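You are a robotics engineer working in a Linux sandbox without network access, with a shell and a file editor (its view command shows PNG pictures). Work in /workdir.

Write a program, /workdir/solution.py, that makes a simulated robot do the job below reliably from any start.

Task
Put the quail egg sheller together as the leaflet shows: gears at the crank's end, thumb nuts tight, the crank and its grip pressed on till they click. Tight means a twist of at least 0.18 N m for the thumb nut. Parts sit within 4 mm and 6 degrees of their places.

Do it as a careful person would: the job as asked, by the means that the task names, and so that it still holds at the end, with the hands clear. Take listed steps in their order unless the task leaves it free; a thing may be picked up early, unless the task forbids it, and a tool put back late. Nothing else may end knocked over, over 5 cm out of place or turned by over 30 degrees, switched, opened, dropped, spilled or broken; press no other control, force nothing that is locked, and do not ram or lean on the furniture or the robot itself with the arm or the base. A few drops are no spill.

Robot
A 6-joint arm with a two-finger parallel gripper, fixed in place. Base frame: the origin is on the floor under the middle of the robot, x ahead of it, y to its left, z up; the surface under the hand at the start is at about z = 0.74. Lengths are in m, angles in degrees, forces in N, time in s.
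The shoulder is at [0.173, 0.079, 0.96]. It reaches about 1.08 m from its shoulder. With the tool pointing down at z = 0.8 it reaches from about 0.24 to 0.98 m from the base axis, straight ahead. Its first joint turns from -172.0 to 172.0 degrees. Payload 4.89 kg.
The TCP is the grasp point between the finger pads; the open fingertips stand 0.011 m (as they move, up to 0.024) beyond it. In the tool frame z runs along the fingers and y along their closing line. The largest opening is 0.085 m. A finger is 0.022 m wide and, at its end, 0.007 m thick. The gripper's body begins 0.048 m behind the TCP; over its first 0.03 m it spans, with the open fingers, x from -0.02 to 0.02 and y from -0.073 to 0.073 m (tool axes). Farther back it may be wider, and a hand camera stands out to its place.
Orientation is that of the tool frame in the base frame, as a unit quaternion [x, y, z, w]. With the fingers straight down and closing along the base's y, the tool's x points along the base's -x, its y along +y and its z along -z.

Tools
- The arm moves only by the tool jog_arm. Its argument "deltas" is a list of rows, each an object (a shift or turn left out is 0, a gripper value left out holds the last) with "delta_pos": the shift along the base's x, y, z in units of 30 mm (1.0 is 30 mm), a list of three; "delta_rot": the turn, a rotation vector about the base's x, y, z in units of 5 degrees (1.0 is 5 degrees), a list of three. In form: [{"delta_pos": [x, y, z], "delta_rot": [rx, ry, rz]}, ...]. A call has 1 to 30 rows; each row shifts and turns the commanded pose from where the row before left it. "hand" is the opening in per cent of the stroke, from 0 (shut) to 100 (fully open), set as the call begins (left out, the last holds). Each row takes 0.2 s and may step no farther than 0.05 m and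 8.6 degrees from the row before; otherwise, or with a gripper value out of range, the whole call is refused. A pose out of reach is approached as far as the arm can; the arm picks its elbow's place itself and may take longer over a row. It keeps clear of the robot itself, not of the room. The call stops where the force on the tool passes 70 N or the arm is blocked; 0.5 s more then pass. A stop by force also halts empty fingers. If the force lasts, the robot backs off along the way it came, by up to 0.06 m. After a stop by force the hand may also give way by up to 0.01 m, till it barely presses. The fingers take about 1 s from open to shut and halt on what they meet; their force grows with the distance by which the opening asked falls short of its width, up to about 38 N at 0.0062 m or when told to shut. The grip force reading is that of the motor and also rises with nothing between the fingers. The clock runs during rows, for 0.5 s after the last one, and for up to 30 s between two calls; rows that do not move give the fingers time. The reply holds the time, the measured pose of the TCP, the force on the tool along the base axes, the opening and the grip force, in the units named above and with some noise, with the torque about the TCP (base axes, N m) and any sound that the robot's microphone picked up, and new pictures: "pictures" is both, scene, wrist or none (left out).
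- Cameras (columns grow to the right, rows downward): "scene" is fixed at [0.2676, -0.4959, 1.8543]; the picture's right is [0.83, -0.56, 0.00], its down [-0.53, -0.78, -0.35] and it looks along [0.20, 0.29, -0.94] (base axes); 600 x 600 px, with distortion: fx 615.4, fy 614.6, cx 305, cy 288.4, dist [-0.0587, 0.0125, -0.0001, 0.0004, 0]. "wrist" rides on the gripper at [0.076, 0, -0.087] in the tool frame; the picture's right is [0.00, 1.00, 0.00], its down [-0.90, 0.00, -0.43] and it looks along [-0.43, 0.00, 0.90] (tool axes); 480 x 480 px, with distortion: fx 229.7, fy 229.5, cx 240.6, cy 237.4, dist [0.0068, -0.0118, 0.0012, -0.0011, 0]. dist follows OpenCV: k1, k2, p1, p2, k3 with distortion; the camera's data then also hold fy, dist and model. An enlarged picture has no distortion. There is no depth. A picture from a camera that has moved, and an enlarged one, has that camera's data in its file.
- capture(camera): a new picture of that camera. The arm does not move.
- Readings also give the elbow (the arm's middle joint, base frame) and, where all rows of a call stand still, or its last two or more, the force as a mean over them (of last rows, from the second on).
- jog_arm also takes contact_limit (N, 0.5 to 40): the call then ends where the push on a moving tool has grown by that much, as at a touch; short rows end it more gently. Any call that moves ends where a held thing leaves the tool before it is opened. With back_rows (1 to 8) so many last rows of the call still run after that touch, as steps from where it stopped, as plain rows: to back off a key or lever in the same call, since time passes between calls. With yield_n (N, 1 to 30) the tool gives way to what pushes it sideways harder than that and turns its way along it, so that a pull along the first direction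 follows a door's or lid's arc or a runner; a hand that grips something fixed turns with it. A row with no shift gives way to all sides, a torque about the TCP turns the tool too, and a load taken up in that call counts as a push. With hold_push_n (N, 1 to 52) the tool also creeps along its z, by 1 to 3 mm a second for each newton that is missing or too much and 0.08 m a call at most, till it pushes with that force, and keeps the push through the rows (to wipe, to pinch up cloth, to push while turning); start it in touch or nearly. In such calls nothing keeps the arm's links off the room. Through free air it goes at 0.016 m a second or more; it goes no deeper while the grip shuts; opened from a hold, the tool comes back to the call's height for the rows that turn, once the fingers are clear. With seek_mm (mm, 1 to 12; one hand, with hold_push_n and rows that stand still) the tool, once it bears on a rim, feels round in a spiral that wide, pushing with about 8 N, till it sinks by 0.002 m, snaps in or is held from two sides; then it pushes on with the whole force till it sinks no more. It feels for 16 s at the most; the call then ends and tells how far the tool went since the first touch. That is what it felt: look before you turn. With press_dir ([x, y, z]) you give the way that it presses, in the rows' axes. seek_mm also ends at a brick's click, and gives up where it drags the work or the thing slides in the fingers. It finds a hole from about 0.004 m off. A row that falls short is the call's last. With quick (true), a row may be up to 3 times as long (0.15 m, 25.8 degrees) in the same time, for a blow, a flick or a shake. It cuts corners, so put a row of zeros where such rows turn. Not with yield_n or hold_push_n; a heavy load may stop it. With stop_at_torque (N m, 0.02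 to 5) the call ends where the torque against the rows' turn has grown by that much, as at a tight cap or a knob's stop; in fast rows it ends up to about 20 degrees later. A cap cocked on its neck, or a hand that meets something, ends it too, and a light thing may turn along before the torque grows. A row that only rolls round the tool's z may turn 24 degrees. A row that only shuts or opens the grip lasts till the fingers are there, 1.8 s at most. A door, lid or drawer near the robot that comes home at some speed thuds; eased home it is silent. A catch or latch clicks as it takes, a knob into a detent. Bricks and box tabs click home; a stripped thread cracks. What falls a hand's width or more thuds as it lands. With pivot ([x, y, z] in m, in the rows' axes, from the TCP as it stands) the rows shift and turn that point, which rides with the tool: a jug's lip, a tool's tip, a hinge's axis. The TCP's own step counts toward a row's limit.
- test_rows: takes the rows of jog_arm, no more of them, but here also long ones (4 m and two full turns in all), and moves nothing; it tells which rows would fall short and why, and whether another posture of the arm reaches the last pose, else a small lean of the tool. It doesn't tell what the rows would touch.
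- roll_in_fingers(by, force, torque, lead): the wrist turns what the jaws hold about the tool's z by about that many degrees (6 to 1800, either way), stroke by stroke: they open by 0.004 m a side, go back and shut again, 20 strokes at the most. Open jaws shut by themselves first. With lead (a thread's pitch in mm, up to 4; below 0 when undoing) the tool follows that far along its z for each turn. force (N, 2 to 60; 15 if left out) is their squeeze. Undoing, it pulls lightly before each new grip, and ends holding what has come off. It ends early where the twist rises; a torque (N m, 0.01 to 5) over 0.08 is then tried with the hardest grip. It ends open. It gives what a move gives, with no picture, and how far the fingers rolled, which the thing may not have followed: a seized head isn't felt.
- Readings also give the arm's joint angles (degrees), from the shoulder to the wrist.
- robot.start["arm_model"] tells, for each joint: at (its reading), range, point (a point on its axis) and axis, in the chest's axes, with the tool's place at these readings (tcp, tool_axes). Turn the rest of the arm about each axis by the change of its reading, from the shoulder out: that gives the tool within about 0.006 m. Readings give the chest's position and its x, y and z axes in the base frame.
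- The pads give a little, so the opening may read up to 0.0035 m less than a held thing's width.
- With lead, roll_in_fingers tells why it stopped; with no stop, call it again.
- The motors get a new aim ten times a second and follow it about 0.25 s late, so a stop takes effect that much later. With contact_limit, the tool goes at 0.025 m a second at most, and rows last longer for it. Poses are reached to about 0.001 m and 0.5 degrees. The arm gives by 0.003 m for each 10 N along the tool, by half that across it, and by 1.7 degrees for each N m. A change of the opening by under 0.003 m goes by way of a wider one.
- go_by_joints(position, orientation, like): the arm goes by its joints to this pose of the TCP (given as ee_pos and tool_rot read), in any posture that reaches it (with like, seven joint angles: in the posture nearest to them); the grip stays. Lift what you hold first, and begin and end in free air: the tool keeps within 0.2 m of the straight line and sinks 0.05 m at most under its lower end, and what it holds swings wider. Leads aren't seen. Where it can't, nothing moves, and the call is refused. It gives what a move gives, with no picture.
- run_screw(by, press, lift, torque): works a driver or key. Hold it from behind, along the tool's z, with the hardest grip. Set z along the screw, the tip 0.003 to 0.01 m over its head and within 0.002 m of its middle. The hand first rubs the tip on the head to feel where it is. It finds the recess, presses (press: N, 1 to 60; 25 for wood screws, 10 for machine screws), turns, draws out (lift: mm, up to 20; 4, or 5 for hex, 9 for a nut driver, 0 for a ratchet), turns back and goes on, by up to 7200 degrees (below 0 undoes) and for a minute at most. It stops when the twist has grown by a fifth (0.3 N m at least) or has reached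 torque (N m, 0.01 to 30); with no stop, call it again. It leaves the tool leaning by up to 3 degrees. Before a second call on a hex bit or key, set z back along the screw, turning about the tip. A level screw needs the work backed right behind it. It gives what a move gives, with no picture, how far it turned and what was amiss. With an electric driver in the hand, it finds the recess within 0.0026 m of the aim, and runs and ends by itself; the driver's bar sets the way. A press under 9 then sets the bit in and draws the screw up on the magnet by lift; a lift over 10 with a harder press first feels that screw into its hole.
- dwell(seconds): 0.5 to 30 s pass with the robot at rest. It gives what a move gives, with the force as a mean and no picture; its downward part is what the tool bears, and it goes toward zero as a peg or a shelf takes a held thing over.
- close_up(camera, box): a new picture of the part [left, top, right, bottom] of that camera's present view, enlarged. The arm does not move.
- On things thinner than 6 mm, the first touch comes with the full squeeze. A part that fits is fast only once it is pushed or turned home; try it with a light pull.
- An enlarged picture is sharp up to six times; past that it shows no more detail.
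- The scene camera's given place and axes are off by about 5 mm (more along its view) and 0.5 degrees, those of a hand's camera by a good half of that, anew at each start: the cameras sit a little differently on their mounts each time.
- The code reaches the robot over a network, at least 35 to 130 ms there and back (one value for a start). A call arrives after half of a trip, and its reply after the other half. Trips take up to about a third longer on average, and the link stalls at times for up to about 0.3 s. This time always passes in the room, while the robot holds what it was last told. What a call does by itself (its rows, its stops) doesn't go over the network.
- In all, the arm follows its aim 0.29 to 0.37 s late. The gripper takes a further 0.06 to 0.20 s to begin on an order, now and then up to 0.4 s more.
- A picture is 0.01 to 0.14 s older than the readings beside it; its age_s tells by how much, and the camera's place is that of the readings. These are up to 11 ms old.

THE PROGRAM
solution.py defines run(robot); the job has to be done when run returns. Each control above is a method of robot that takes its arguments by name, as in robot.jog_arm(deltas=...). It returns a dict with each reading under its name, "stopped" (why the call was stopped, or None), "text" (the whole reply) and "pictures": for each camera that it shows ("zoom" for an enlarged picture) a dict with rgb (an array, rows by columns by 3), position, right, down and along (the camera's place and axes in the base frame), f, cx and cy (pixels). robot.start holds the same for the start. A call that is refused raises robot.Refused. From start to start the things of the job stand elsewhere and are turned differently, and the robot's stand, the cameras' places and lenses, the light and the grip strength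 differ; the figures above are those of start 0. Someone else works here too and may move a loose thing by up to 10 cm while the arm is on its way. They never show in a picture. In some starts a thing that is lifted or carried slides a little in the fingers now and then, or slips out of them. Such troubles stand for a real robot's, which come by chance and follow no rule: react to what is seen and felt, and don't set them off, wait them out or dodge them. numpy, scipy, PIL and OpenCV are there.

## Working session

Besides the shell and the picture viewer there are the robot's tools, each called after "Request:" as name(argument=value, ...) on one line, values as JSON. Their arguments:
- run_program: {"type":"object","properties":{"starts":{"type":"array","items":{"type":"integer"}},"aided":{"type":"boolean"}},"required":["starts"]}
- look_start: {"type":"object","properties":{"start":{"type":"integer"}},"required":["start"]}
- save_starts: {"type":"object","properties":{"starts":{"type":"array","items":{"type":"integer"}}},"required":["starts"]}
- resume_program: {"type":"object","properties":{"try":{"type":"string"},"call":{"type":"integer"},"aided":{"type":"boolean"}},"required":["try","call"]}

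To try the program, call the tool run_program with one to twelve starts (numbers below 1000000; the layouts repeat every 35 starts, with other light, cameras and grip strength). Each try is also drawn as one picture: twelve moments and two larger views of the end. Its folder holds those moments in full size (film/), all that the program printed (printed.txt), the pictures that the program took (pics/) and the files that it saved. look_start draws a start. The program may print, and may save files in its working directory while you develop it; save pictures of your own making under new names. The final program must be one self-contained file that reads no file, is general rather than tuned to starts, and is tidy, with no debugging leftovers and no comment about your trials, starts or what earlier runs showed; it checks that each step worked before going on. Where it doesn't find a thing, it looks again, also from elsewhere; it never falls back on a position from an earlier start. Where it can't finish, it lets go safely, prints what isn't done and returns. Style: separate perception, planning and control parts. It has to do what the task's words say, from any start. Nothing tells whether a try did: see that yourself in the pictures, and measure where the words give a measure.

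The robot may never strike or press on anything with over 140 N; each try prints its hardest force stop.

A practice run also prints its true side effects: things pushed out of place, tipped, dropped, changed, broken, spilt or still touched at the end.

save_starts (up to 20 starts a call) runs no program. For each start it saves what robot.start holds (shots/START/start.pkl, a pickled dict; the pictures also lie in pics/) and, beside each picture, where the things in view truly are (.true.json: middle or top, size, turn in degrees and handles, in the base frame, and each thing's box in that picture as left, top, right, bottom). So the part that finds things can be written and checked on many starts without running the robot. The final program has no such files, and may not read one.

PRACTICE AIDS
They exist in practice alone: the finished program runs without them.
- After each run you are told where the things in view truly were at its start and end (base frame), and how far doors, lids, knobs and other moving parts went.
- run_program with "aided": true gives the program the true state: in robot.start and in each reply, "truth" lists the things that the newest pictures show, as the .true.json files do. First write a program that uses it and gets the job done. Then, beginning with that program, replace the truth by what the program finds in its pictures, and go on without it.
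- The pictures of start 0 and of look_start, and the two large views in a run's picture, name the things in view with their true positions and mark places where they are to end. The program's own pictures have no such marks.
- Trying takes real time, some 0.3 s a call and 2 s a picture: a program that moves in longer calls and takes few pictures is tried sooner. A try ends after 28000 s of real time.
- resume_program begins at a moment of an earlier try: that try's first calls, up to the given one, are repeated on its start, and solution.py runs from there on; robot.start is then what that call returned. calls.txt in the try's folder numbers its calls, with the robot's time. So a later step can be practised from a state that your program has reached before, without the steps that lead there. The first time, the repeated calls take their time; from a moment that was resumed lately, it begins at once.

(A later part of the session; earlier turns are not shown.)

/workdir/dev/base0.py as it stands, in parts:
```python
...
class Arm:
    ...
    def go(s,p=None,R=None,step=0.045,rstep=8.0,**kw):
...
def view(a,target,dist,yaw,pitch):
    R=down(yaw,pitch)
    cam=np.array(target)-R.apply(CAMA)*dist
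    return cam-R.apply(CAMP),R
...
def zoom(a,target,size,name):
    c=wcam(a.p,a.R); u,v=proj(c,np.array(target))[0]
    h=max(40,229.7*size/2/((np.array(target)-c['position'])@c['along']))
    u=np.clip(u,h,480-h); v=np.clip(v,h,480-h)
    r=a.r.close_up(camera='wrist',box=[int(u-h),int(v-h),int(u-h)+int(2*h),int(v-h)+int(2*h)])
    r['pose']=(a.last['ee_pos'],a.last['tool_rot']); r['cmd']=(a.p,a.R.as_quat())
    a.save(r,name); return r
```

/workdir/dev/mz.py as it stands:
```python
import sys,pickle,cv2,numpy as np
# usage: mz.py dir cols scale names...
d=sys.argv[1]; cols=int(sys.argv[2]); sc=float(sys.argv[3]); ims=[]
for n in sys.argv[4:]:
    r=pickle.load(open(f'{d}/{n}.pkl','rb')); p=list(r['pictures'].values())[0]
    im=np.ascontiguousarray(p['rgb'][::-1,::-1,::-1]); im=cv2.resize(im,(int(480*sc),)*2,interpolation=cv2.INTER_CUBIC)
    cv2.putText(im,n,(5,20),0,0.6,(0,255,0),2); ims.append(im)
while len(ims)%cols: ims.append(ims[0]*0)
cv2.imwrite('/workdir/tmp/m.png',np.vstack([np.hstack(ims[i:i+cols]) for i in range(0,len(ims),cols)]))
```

View /workdir/tmp/leaf.png

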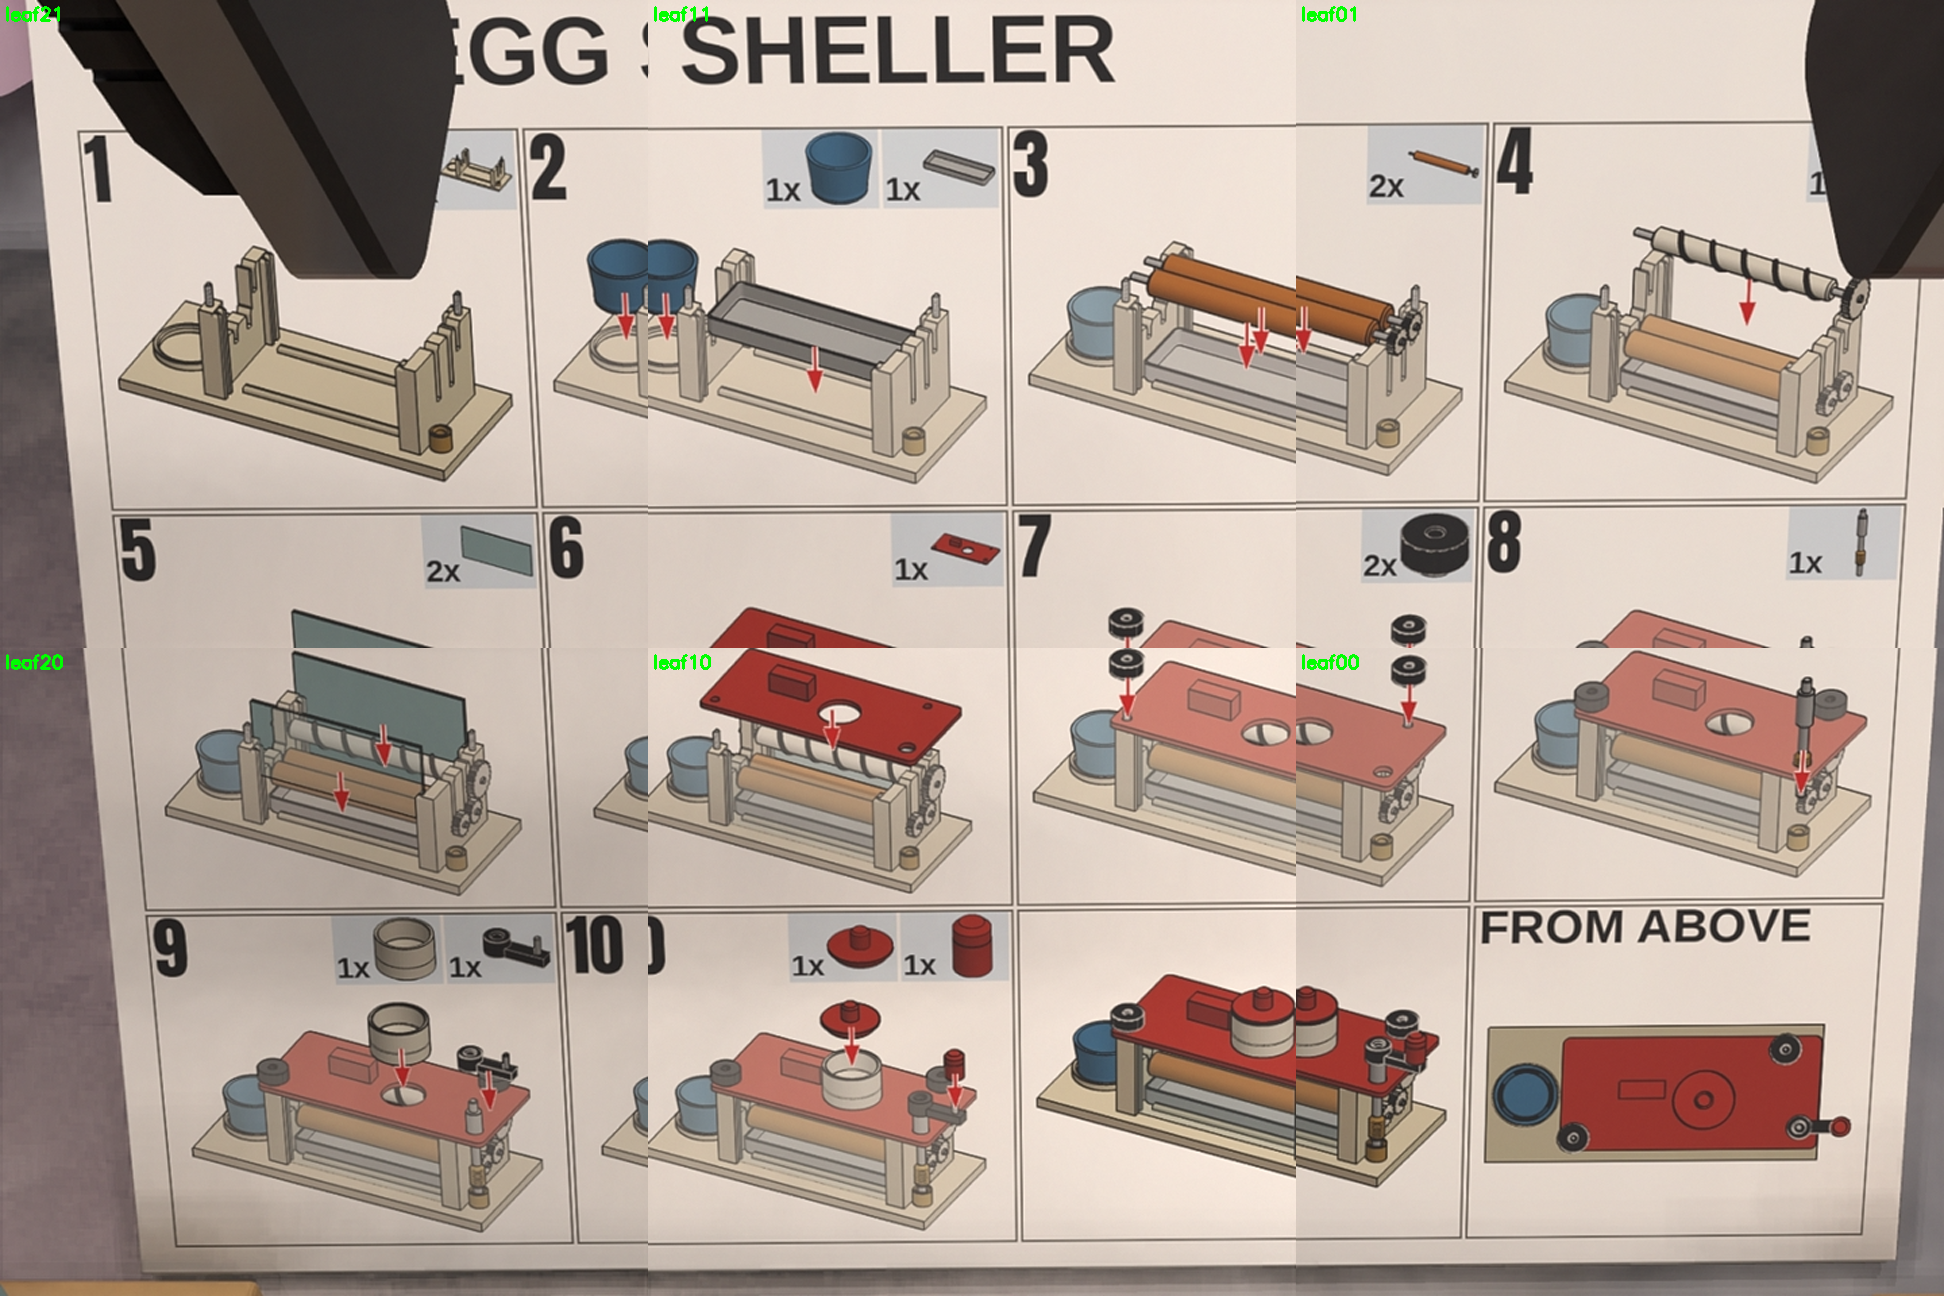

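View /workdir/tmp/m1.png

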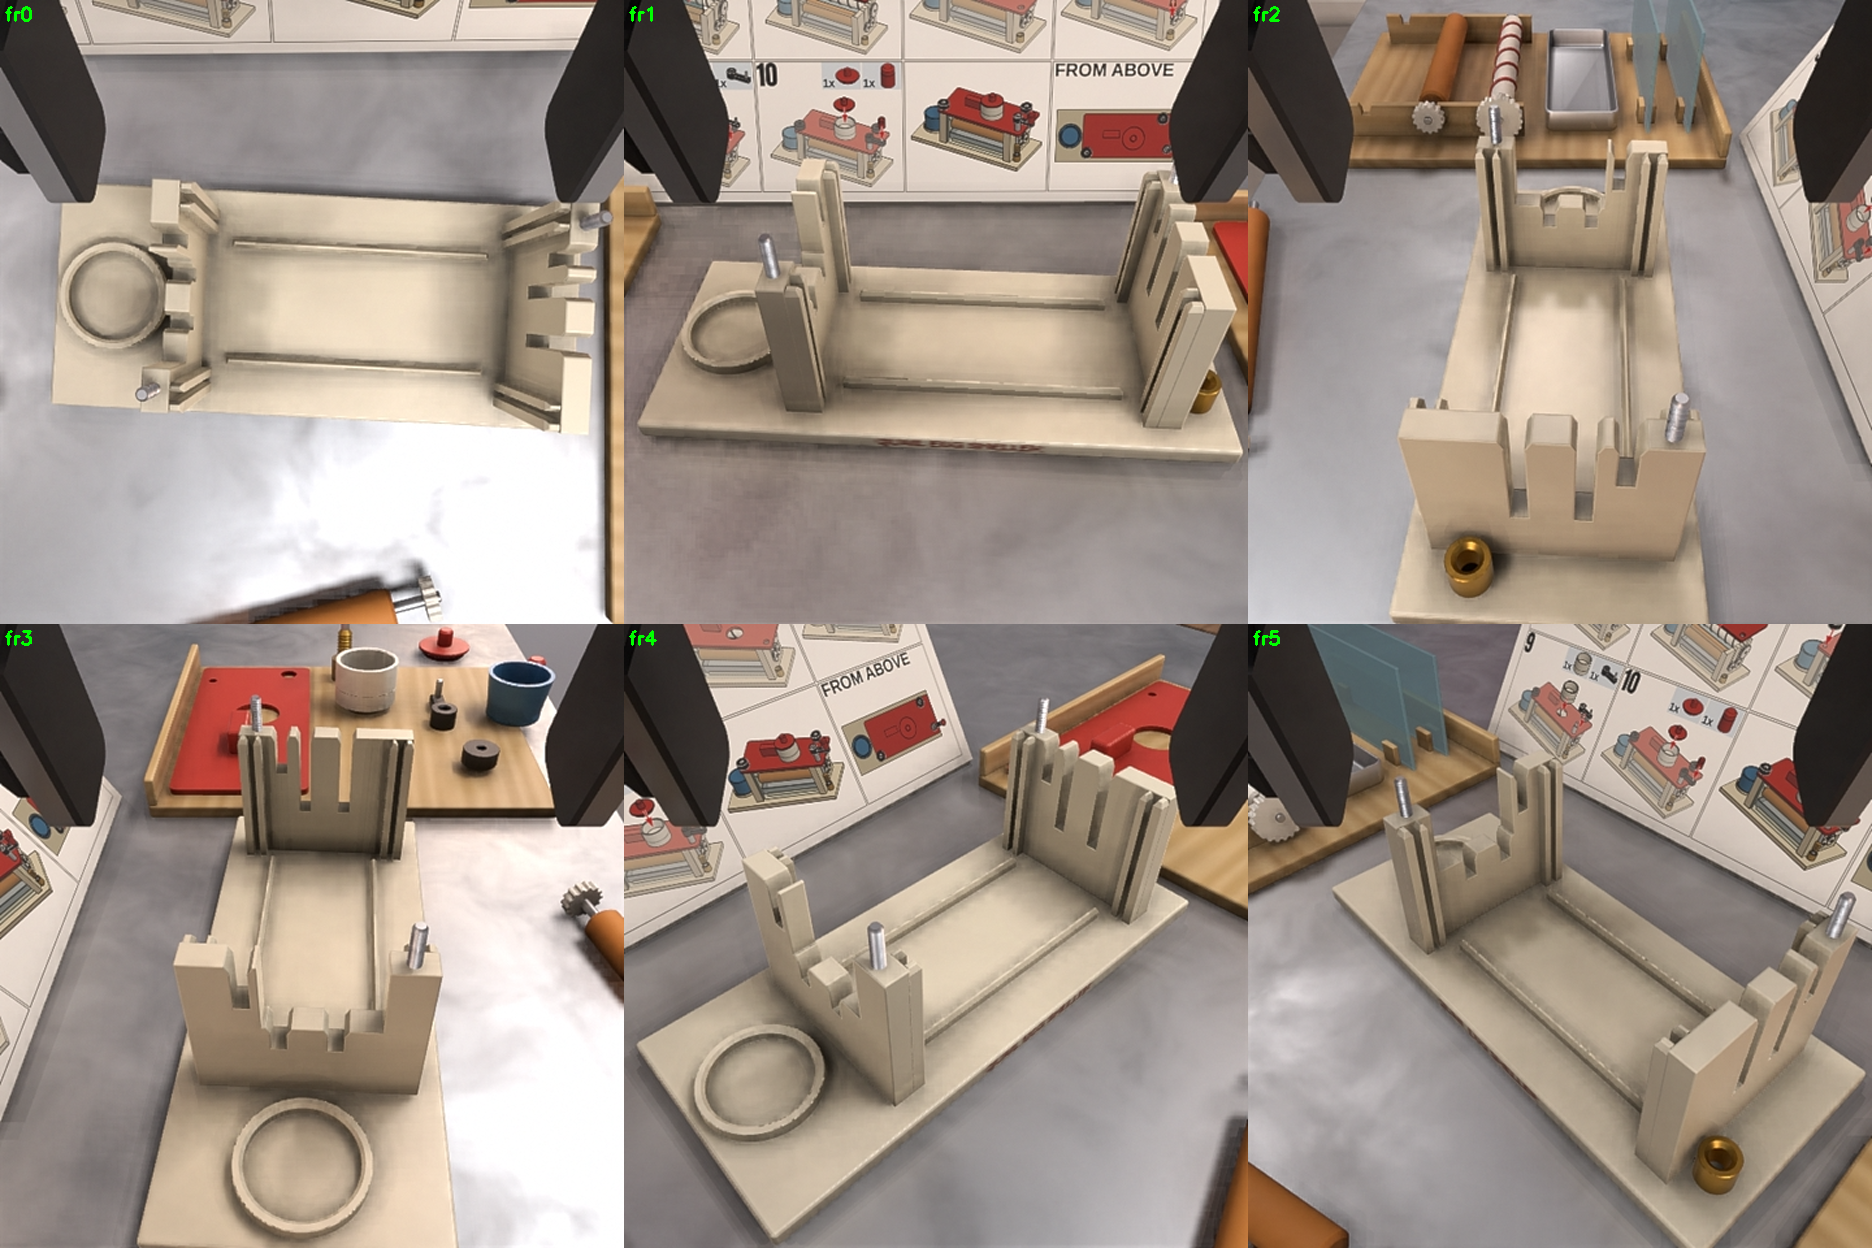

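View /workdir/tmp/m.png

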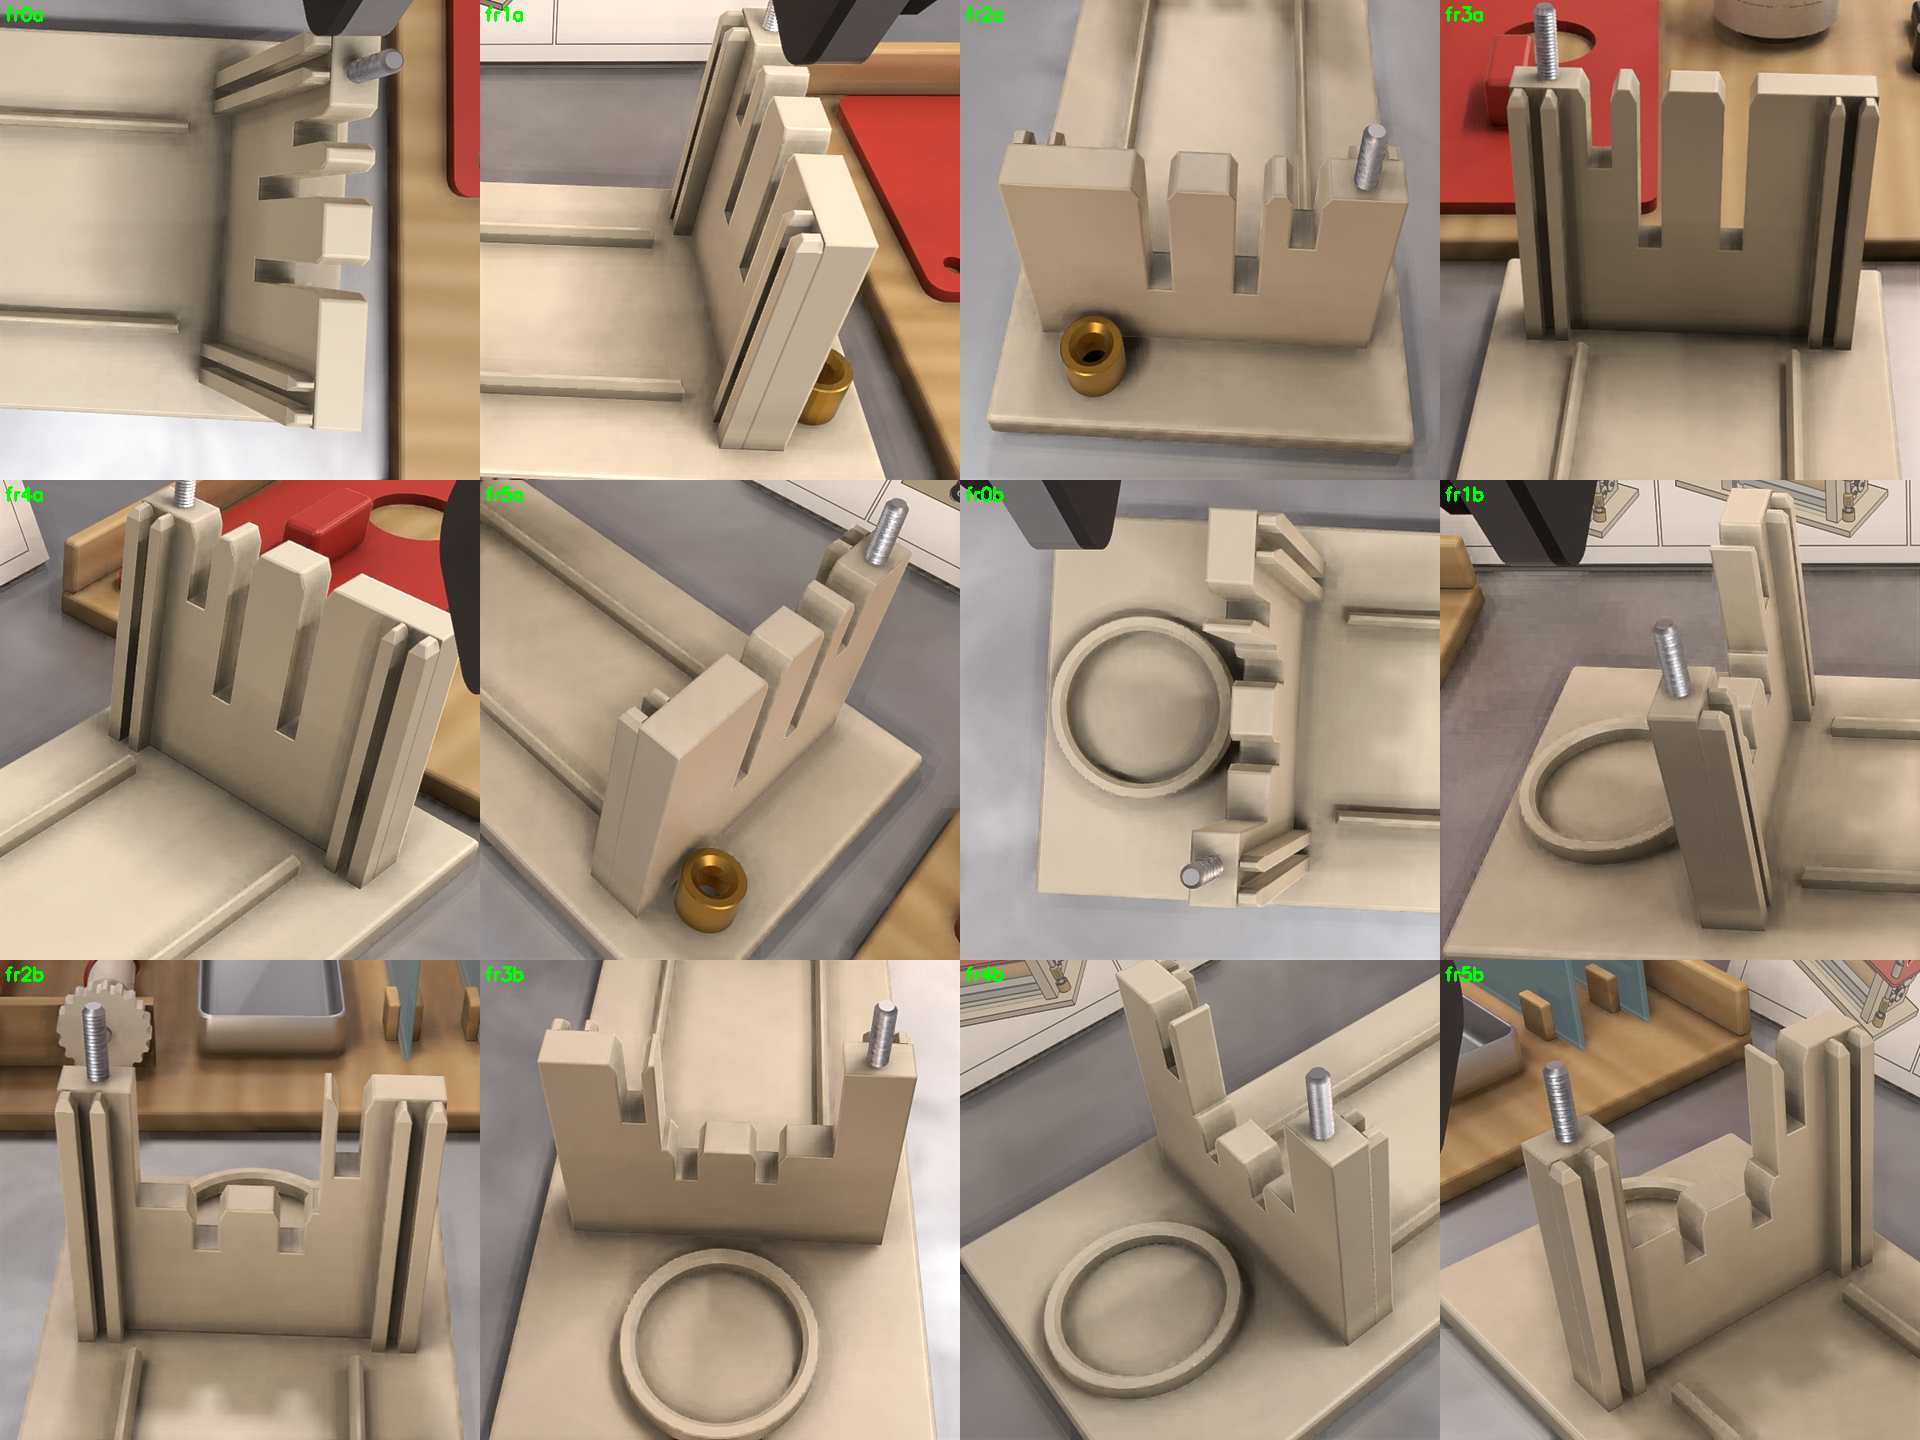

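```bash
cd /workdir; cat dev/base0.py > solution.py; cat >> solution.py <<'E'
def run(robot):
    a=Arm(robot)
    t0=time.time()
    sets=[('L',[0.63,0.18,0.77],0.36,0.34,[(0,25),(0,-20),(90,-25),(-90,-25),(-45,-10)],{'g':([0.55,0.085,0.771],0.11),'e':([0.55,0.28,0.771],0.11),'p':([0.69,0.11,0.78],0.14)}),
          ('R',[0.57,-0.46,0.76],0.33,0.36,[(0,25),(0,-25),(70,-25),(-90,-25),(-150,-20)],{'w':([0.6,-0.523,0.81],0.14),'c':([0.685,-0.425,0.76],0.25)}),
          ('S',[0.48,-0.45,0.76],0.24,0.26,[(0,25),(0,-30),(60,-30),(-90,-30)],{'c':([0.518,-0.442,0.762],0.06),'n':([0.5,-0.354,0.758],0.06),'m':([0.417,-0.387,0.748],0.06),'g':([0.413,-0.53,0.753],0.06),'s':([0.489,-0.61,0.753],0.06),'h':([0.583,-0.463,0.771],0.06),'b':([0.453,-0.444,0.769],0.06)})]
    for nm,T,dist,size,views,subs in sets:
        for k,(yaw,pitch) in enumerate(views):
            p,R=view(a,T,dist,yaw,pitch); 
            a.go([a.p[0],a.p[1],max(a.p[2],0.97)]); a.go([p[0],p[1],max(p[2],0.97)],R); a.go(p,R); a.go()
            print(nm,k,np.round(1000*(a.last['ee_pos']-p),1),np.round((Rot.from_quat(a.last['tool_rot'])*R.inv()).as_rotvec(degrees=True),2),round(time.time()-t0))
            zoom(a,T,size,f'{nm}{k}')
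            for q,(t,s) in subs.items(): zoom(a,t,s,f'{nm}{k}{q}')
E
```

```text
(no output)
```

Request:
run_program(starts=[1], aided=true)

```text
start 1: the program ran to its end; ended at 92 s after 123 calls; force stops 0; side effects: none; picture: runs/006_start1/film.png
truly, at the start (base frame, m): sheller frame middle [0.628, -0.133, 0.797], turned -93.0 degrees; rubber roller middle [0.441, -0.101, 0.751], turned -76.0 degrees; rubber roller middle [0.527, 0.181, 0.771], turned -90.0 degrees; feed spiral middle [0.581, 0.181, 0.771], turned -90.0 degrees; shell pan middle [0.644, 0.18, 0.759], turned -90.0 degrees; side pane middle [0.697, 0.179, 0.79], turned -90.0 degrees; side pane middle [0.729, 0.179, 0.79], turned -90.0 degrees; red sheller cover middle [0.685, -0.425, 0.762], turned -90.0 degrees; white hopper middle [0.583, -0.463, 0.771], turned 20.0 degrees; hopper stopper middle [0.489, -0.61, 0.753], turned -164.0 degrees; blue egg catcher middle [0.453, -0.444, 0.769], turned -13.0 degrees; worm shaft middle [0.6, -0.523, 0.81], turned -90.0 degrees; thumb nut middle [0.5, -0.354, 0.758], turned 121.0 degrees; thumb nut middle [0.417, -0.387, 0.748], turned 21.0 degrees; crank middle [0.518, -0.442, 0.762], turned -90.0 degrees; red crank grip middle [0.413, -0.53, 0.753], turned -90.0 degrees
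truly, at the end (base frame, m): sheller frame middle [0.628, -0.133, 0.797], turned -93.0 degrees; rubber roller middle [0.441, -0.101, 0.751], turned -76.0 degrees; rubber roller middle [0.527, 0.181, 0.771], turned -90.0 degrees; feed spiral middle [0.581, 0.181, 0.771], turned -90.0 degrees; shell pan middle [0.644, 0.18, 0.759], turned -90.0 degrees; side pane middle [0.697, 0.179, 0.79], turned -90.0 degrees; side pane middle [0.729, 0.179, 0.79], turned -90.0 degrees; red sheller cover middle [0.685, -0.425, 0.762], turned -90.0 degrees; white hopper middle [0.583, -0.463, 0.771], turned 20.0 degrees; hopper stopper middle [0.489, -0.61, 0.753], turned -164.0 degrees; blue egg catcher middle [0.453, -0.444, 0.769], turned -13.0 degrees; worm shaft middle [0.6, -0.523, 0.81], turned -90.0 degrees; thumb nut middle [0.5, -0.354, 0.758], turned 121.0 degrees; thumb nut middle [0.417, -0.387, 0.748], turned 21.0 degrees; crank middle [0.518, -0.442, 0.762], turned -90.0 degrees; red crank grip middle [0.413, -0.53, 0.753], turned -90.0 degrees
L 0 [-1.1  1.2  0.1] [ 0.14 -0.04  0.09] 5
L 1 [-0.7  0.9 -0.5] [ 0.02 -0.15 -0.11] 15
L 2 [ 1.2  0.7 -0.6] [ 0.08  0.11 -0.14] 24
L 3 [-0.4 -0.9  0.6] [-0.32 -0.04 -0.16] 37
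L 4 [-0.   0.3 -0.1] [ 0.09 -0.23 -0.18] 47
R 0 [ 1.  -1.3 -1.2] [-0.14 -0.04 -0.09] 59
R 1 [-0.5  0.4 -0.8] [-0.11 -0.07 -0.02] 68
R 2 [ 0.2 -1.2  1.5] [ 0.08  0.1  -0.09] 78
R 3 [ 0.4 -1.7 -0.5] [-0.08 -0.31 -0.26] 89
R 4 [ 1.1 -1.3 -1.2] [-0.17  0.11 -0.08] 98
S 0 [0.5 0.1 0.2] [-0.14  0.18 -0.09] 109
S 1 [-0.5 -0.1  0.6] [-0.08  0.2  -0.14] 122
S 2 [ 0.4 -1.2 -0. ] [-0.09  0.02 -0.4 ] 136
S 3 [-1.4 -1.6  2.2] [ 0.08 -0.12 -0.14] 151
```

```bash
cd /workdir; D=runs/006_start1; python3 dev/mz.py $D 4 1 L0 L1 L2 L3 L0g L1g L2g L4g L0e L3e L1p L2p; cp tmp/m.png tmp/m1.png;  python3 dev/mz.py $D 4 1 R0 R1 R2 R3 R0c R1c R3c R4c R0w R1w R2w R4w; cp tmp/m.png tmp/m2.png;  python3 dev/mz.py $D 7 0.58 S0{c,n,m,g,s,h,b} S1{c,n,m,g,s,h,b} S2{c,n,m,g,s,h,b} S3{c,n,m,g,s,h,b}
```

```text
(no output)
```

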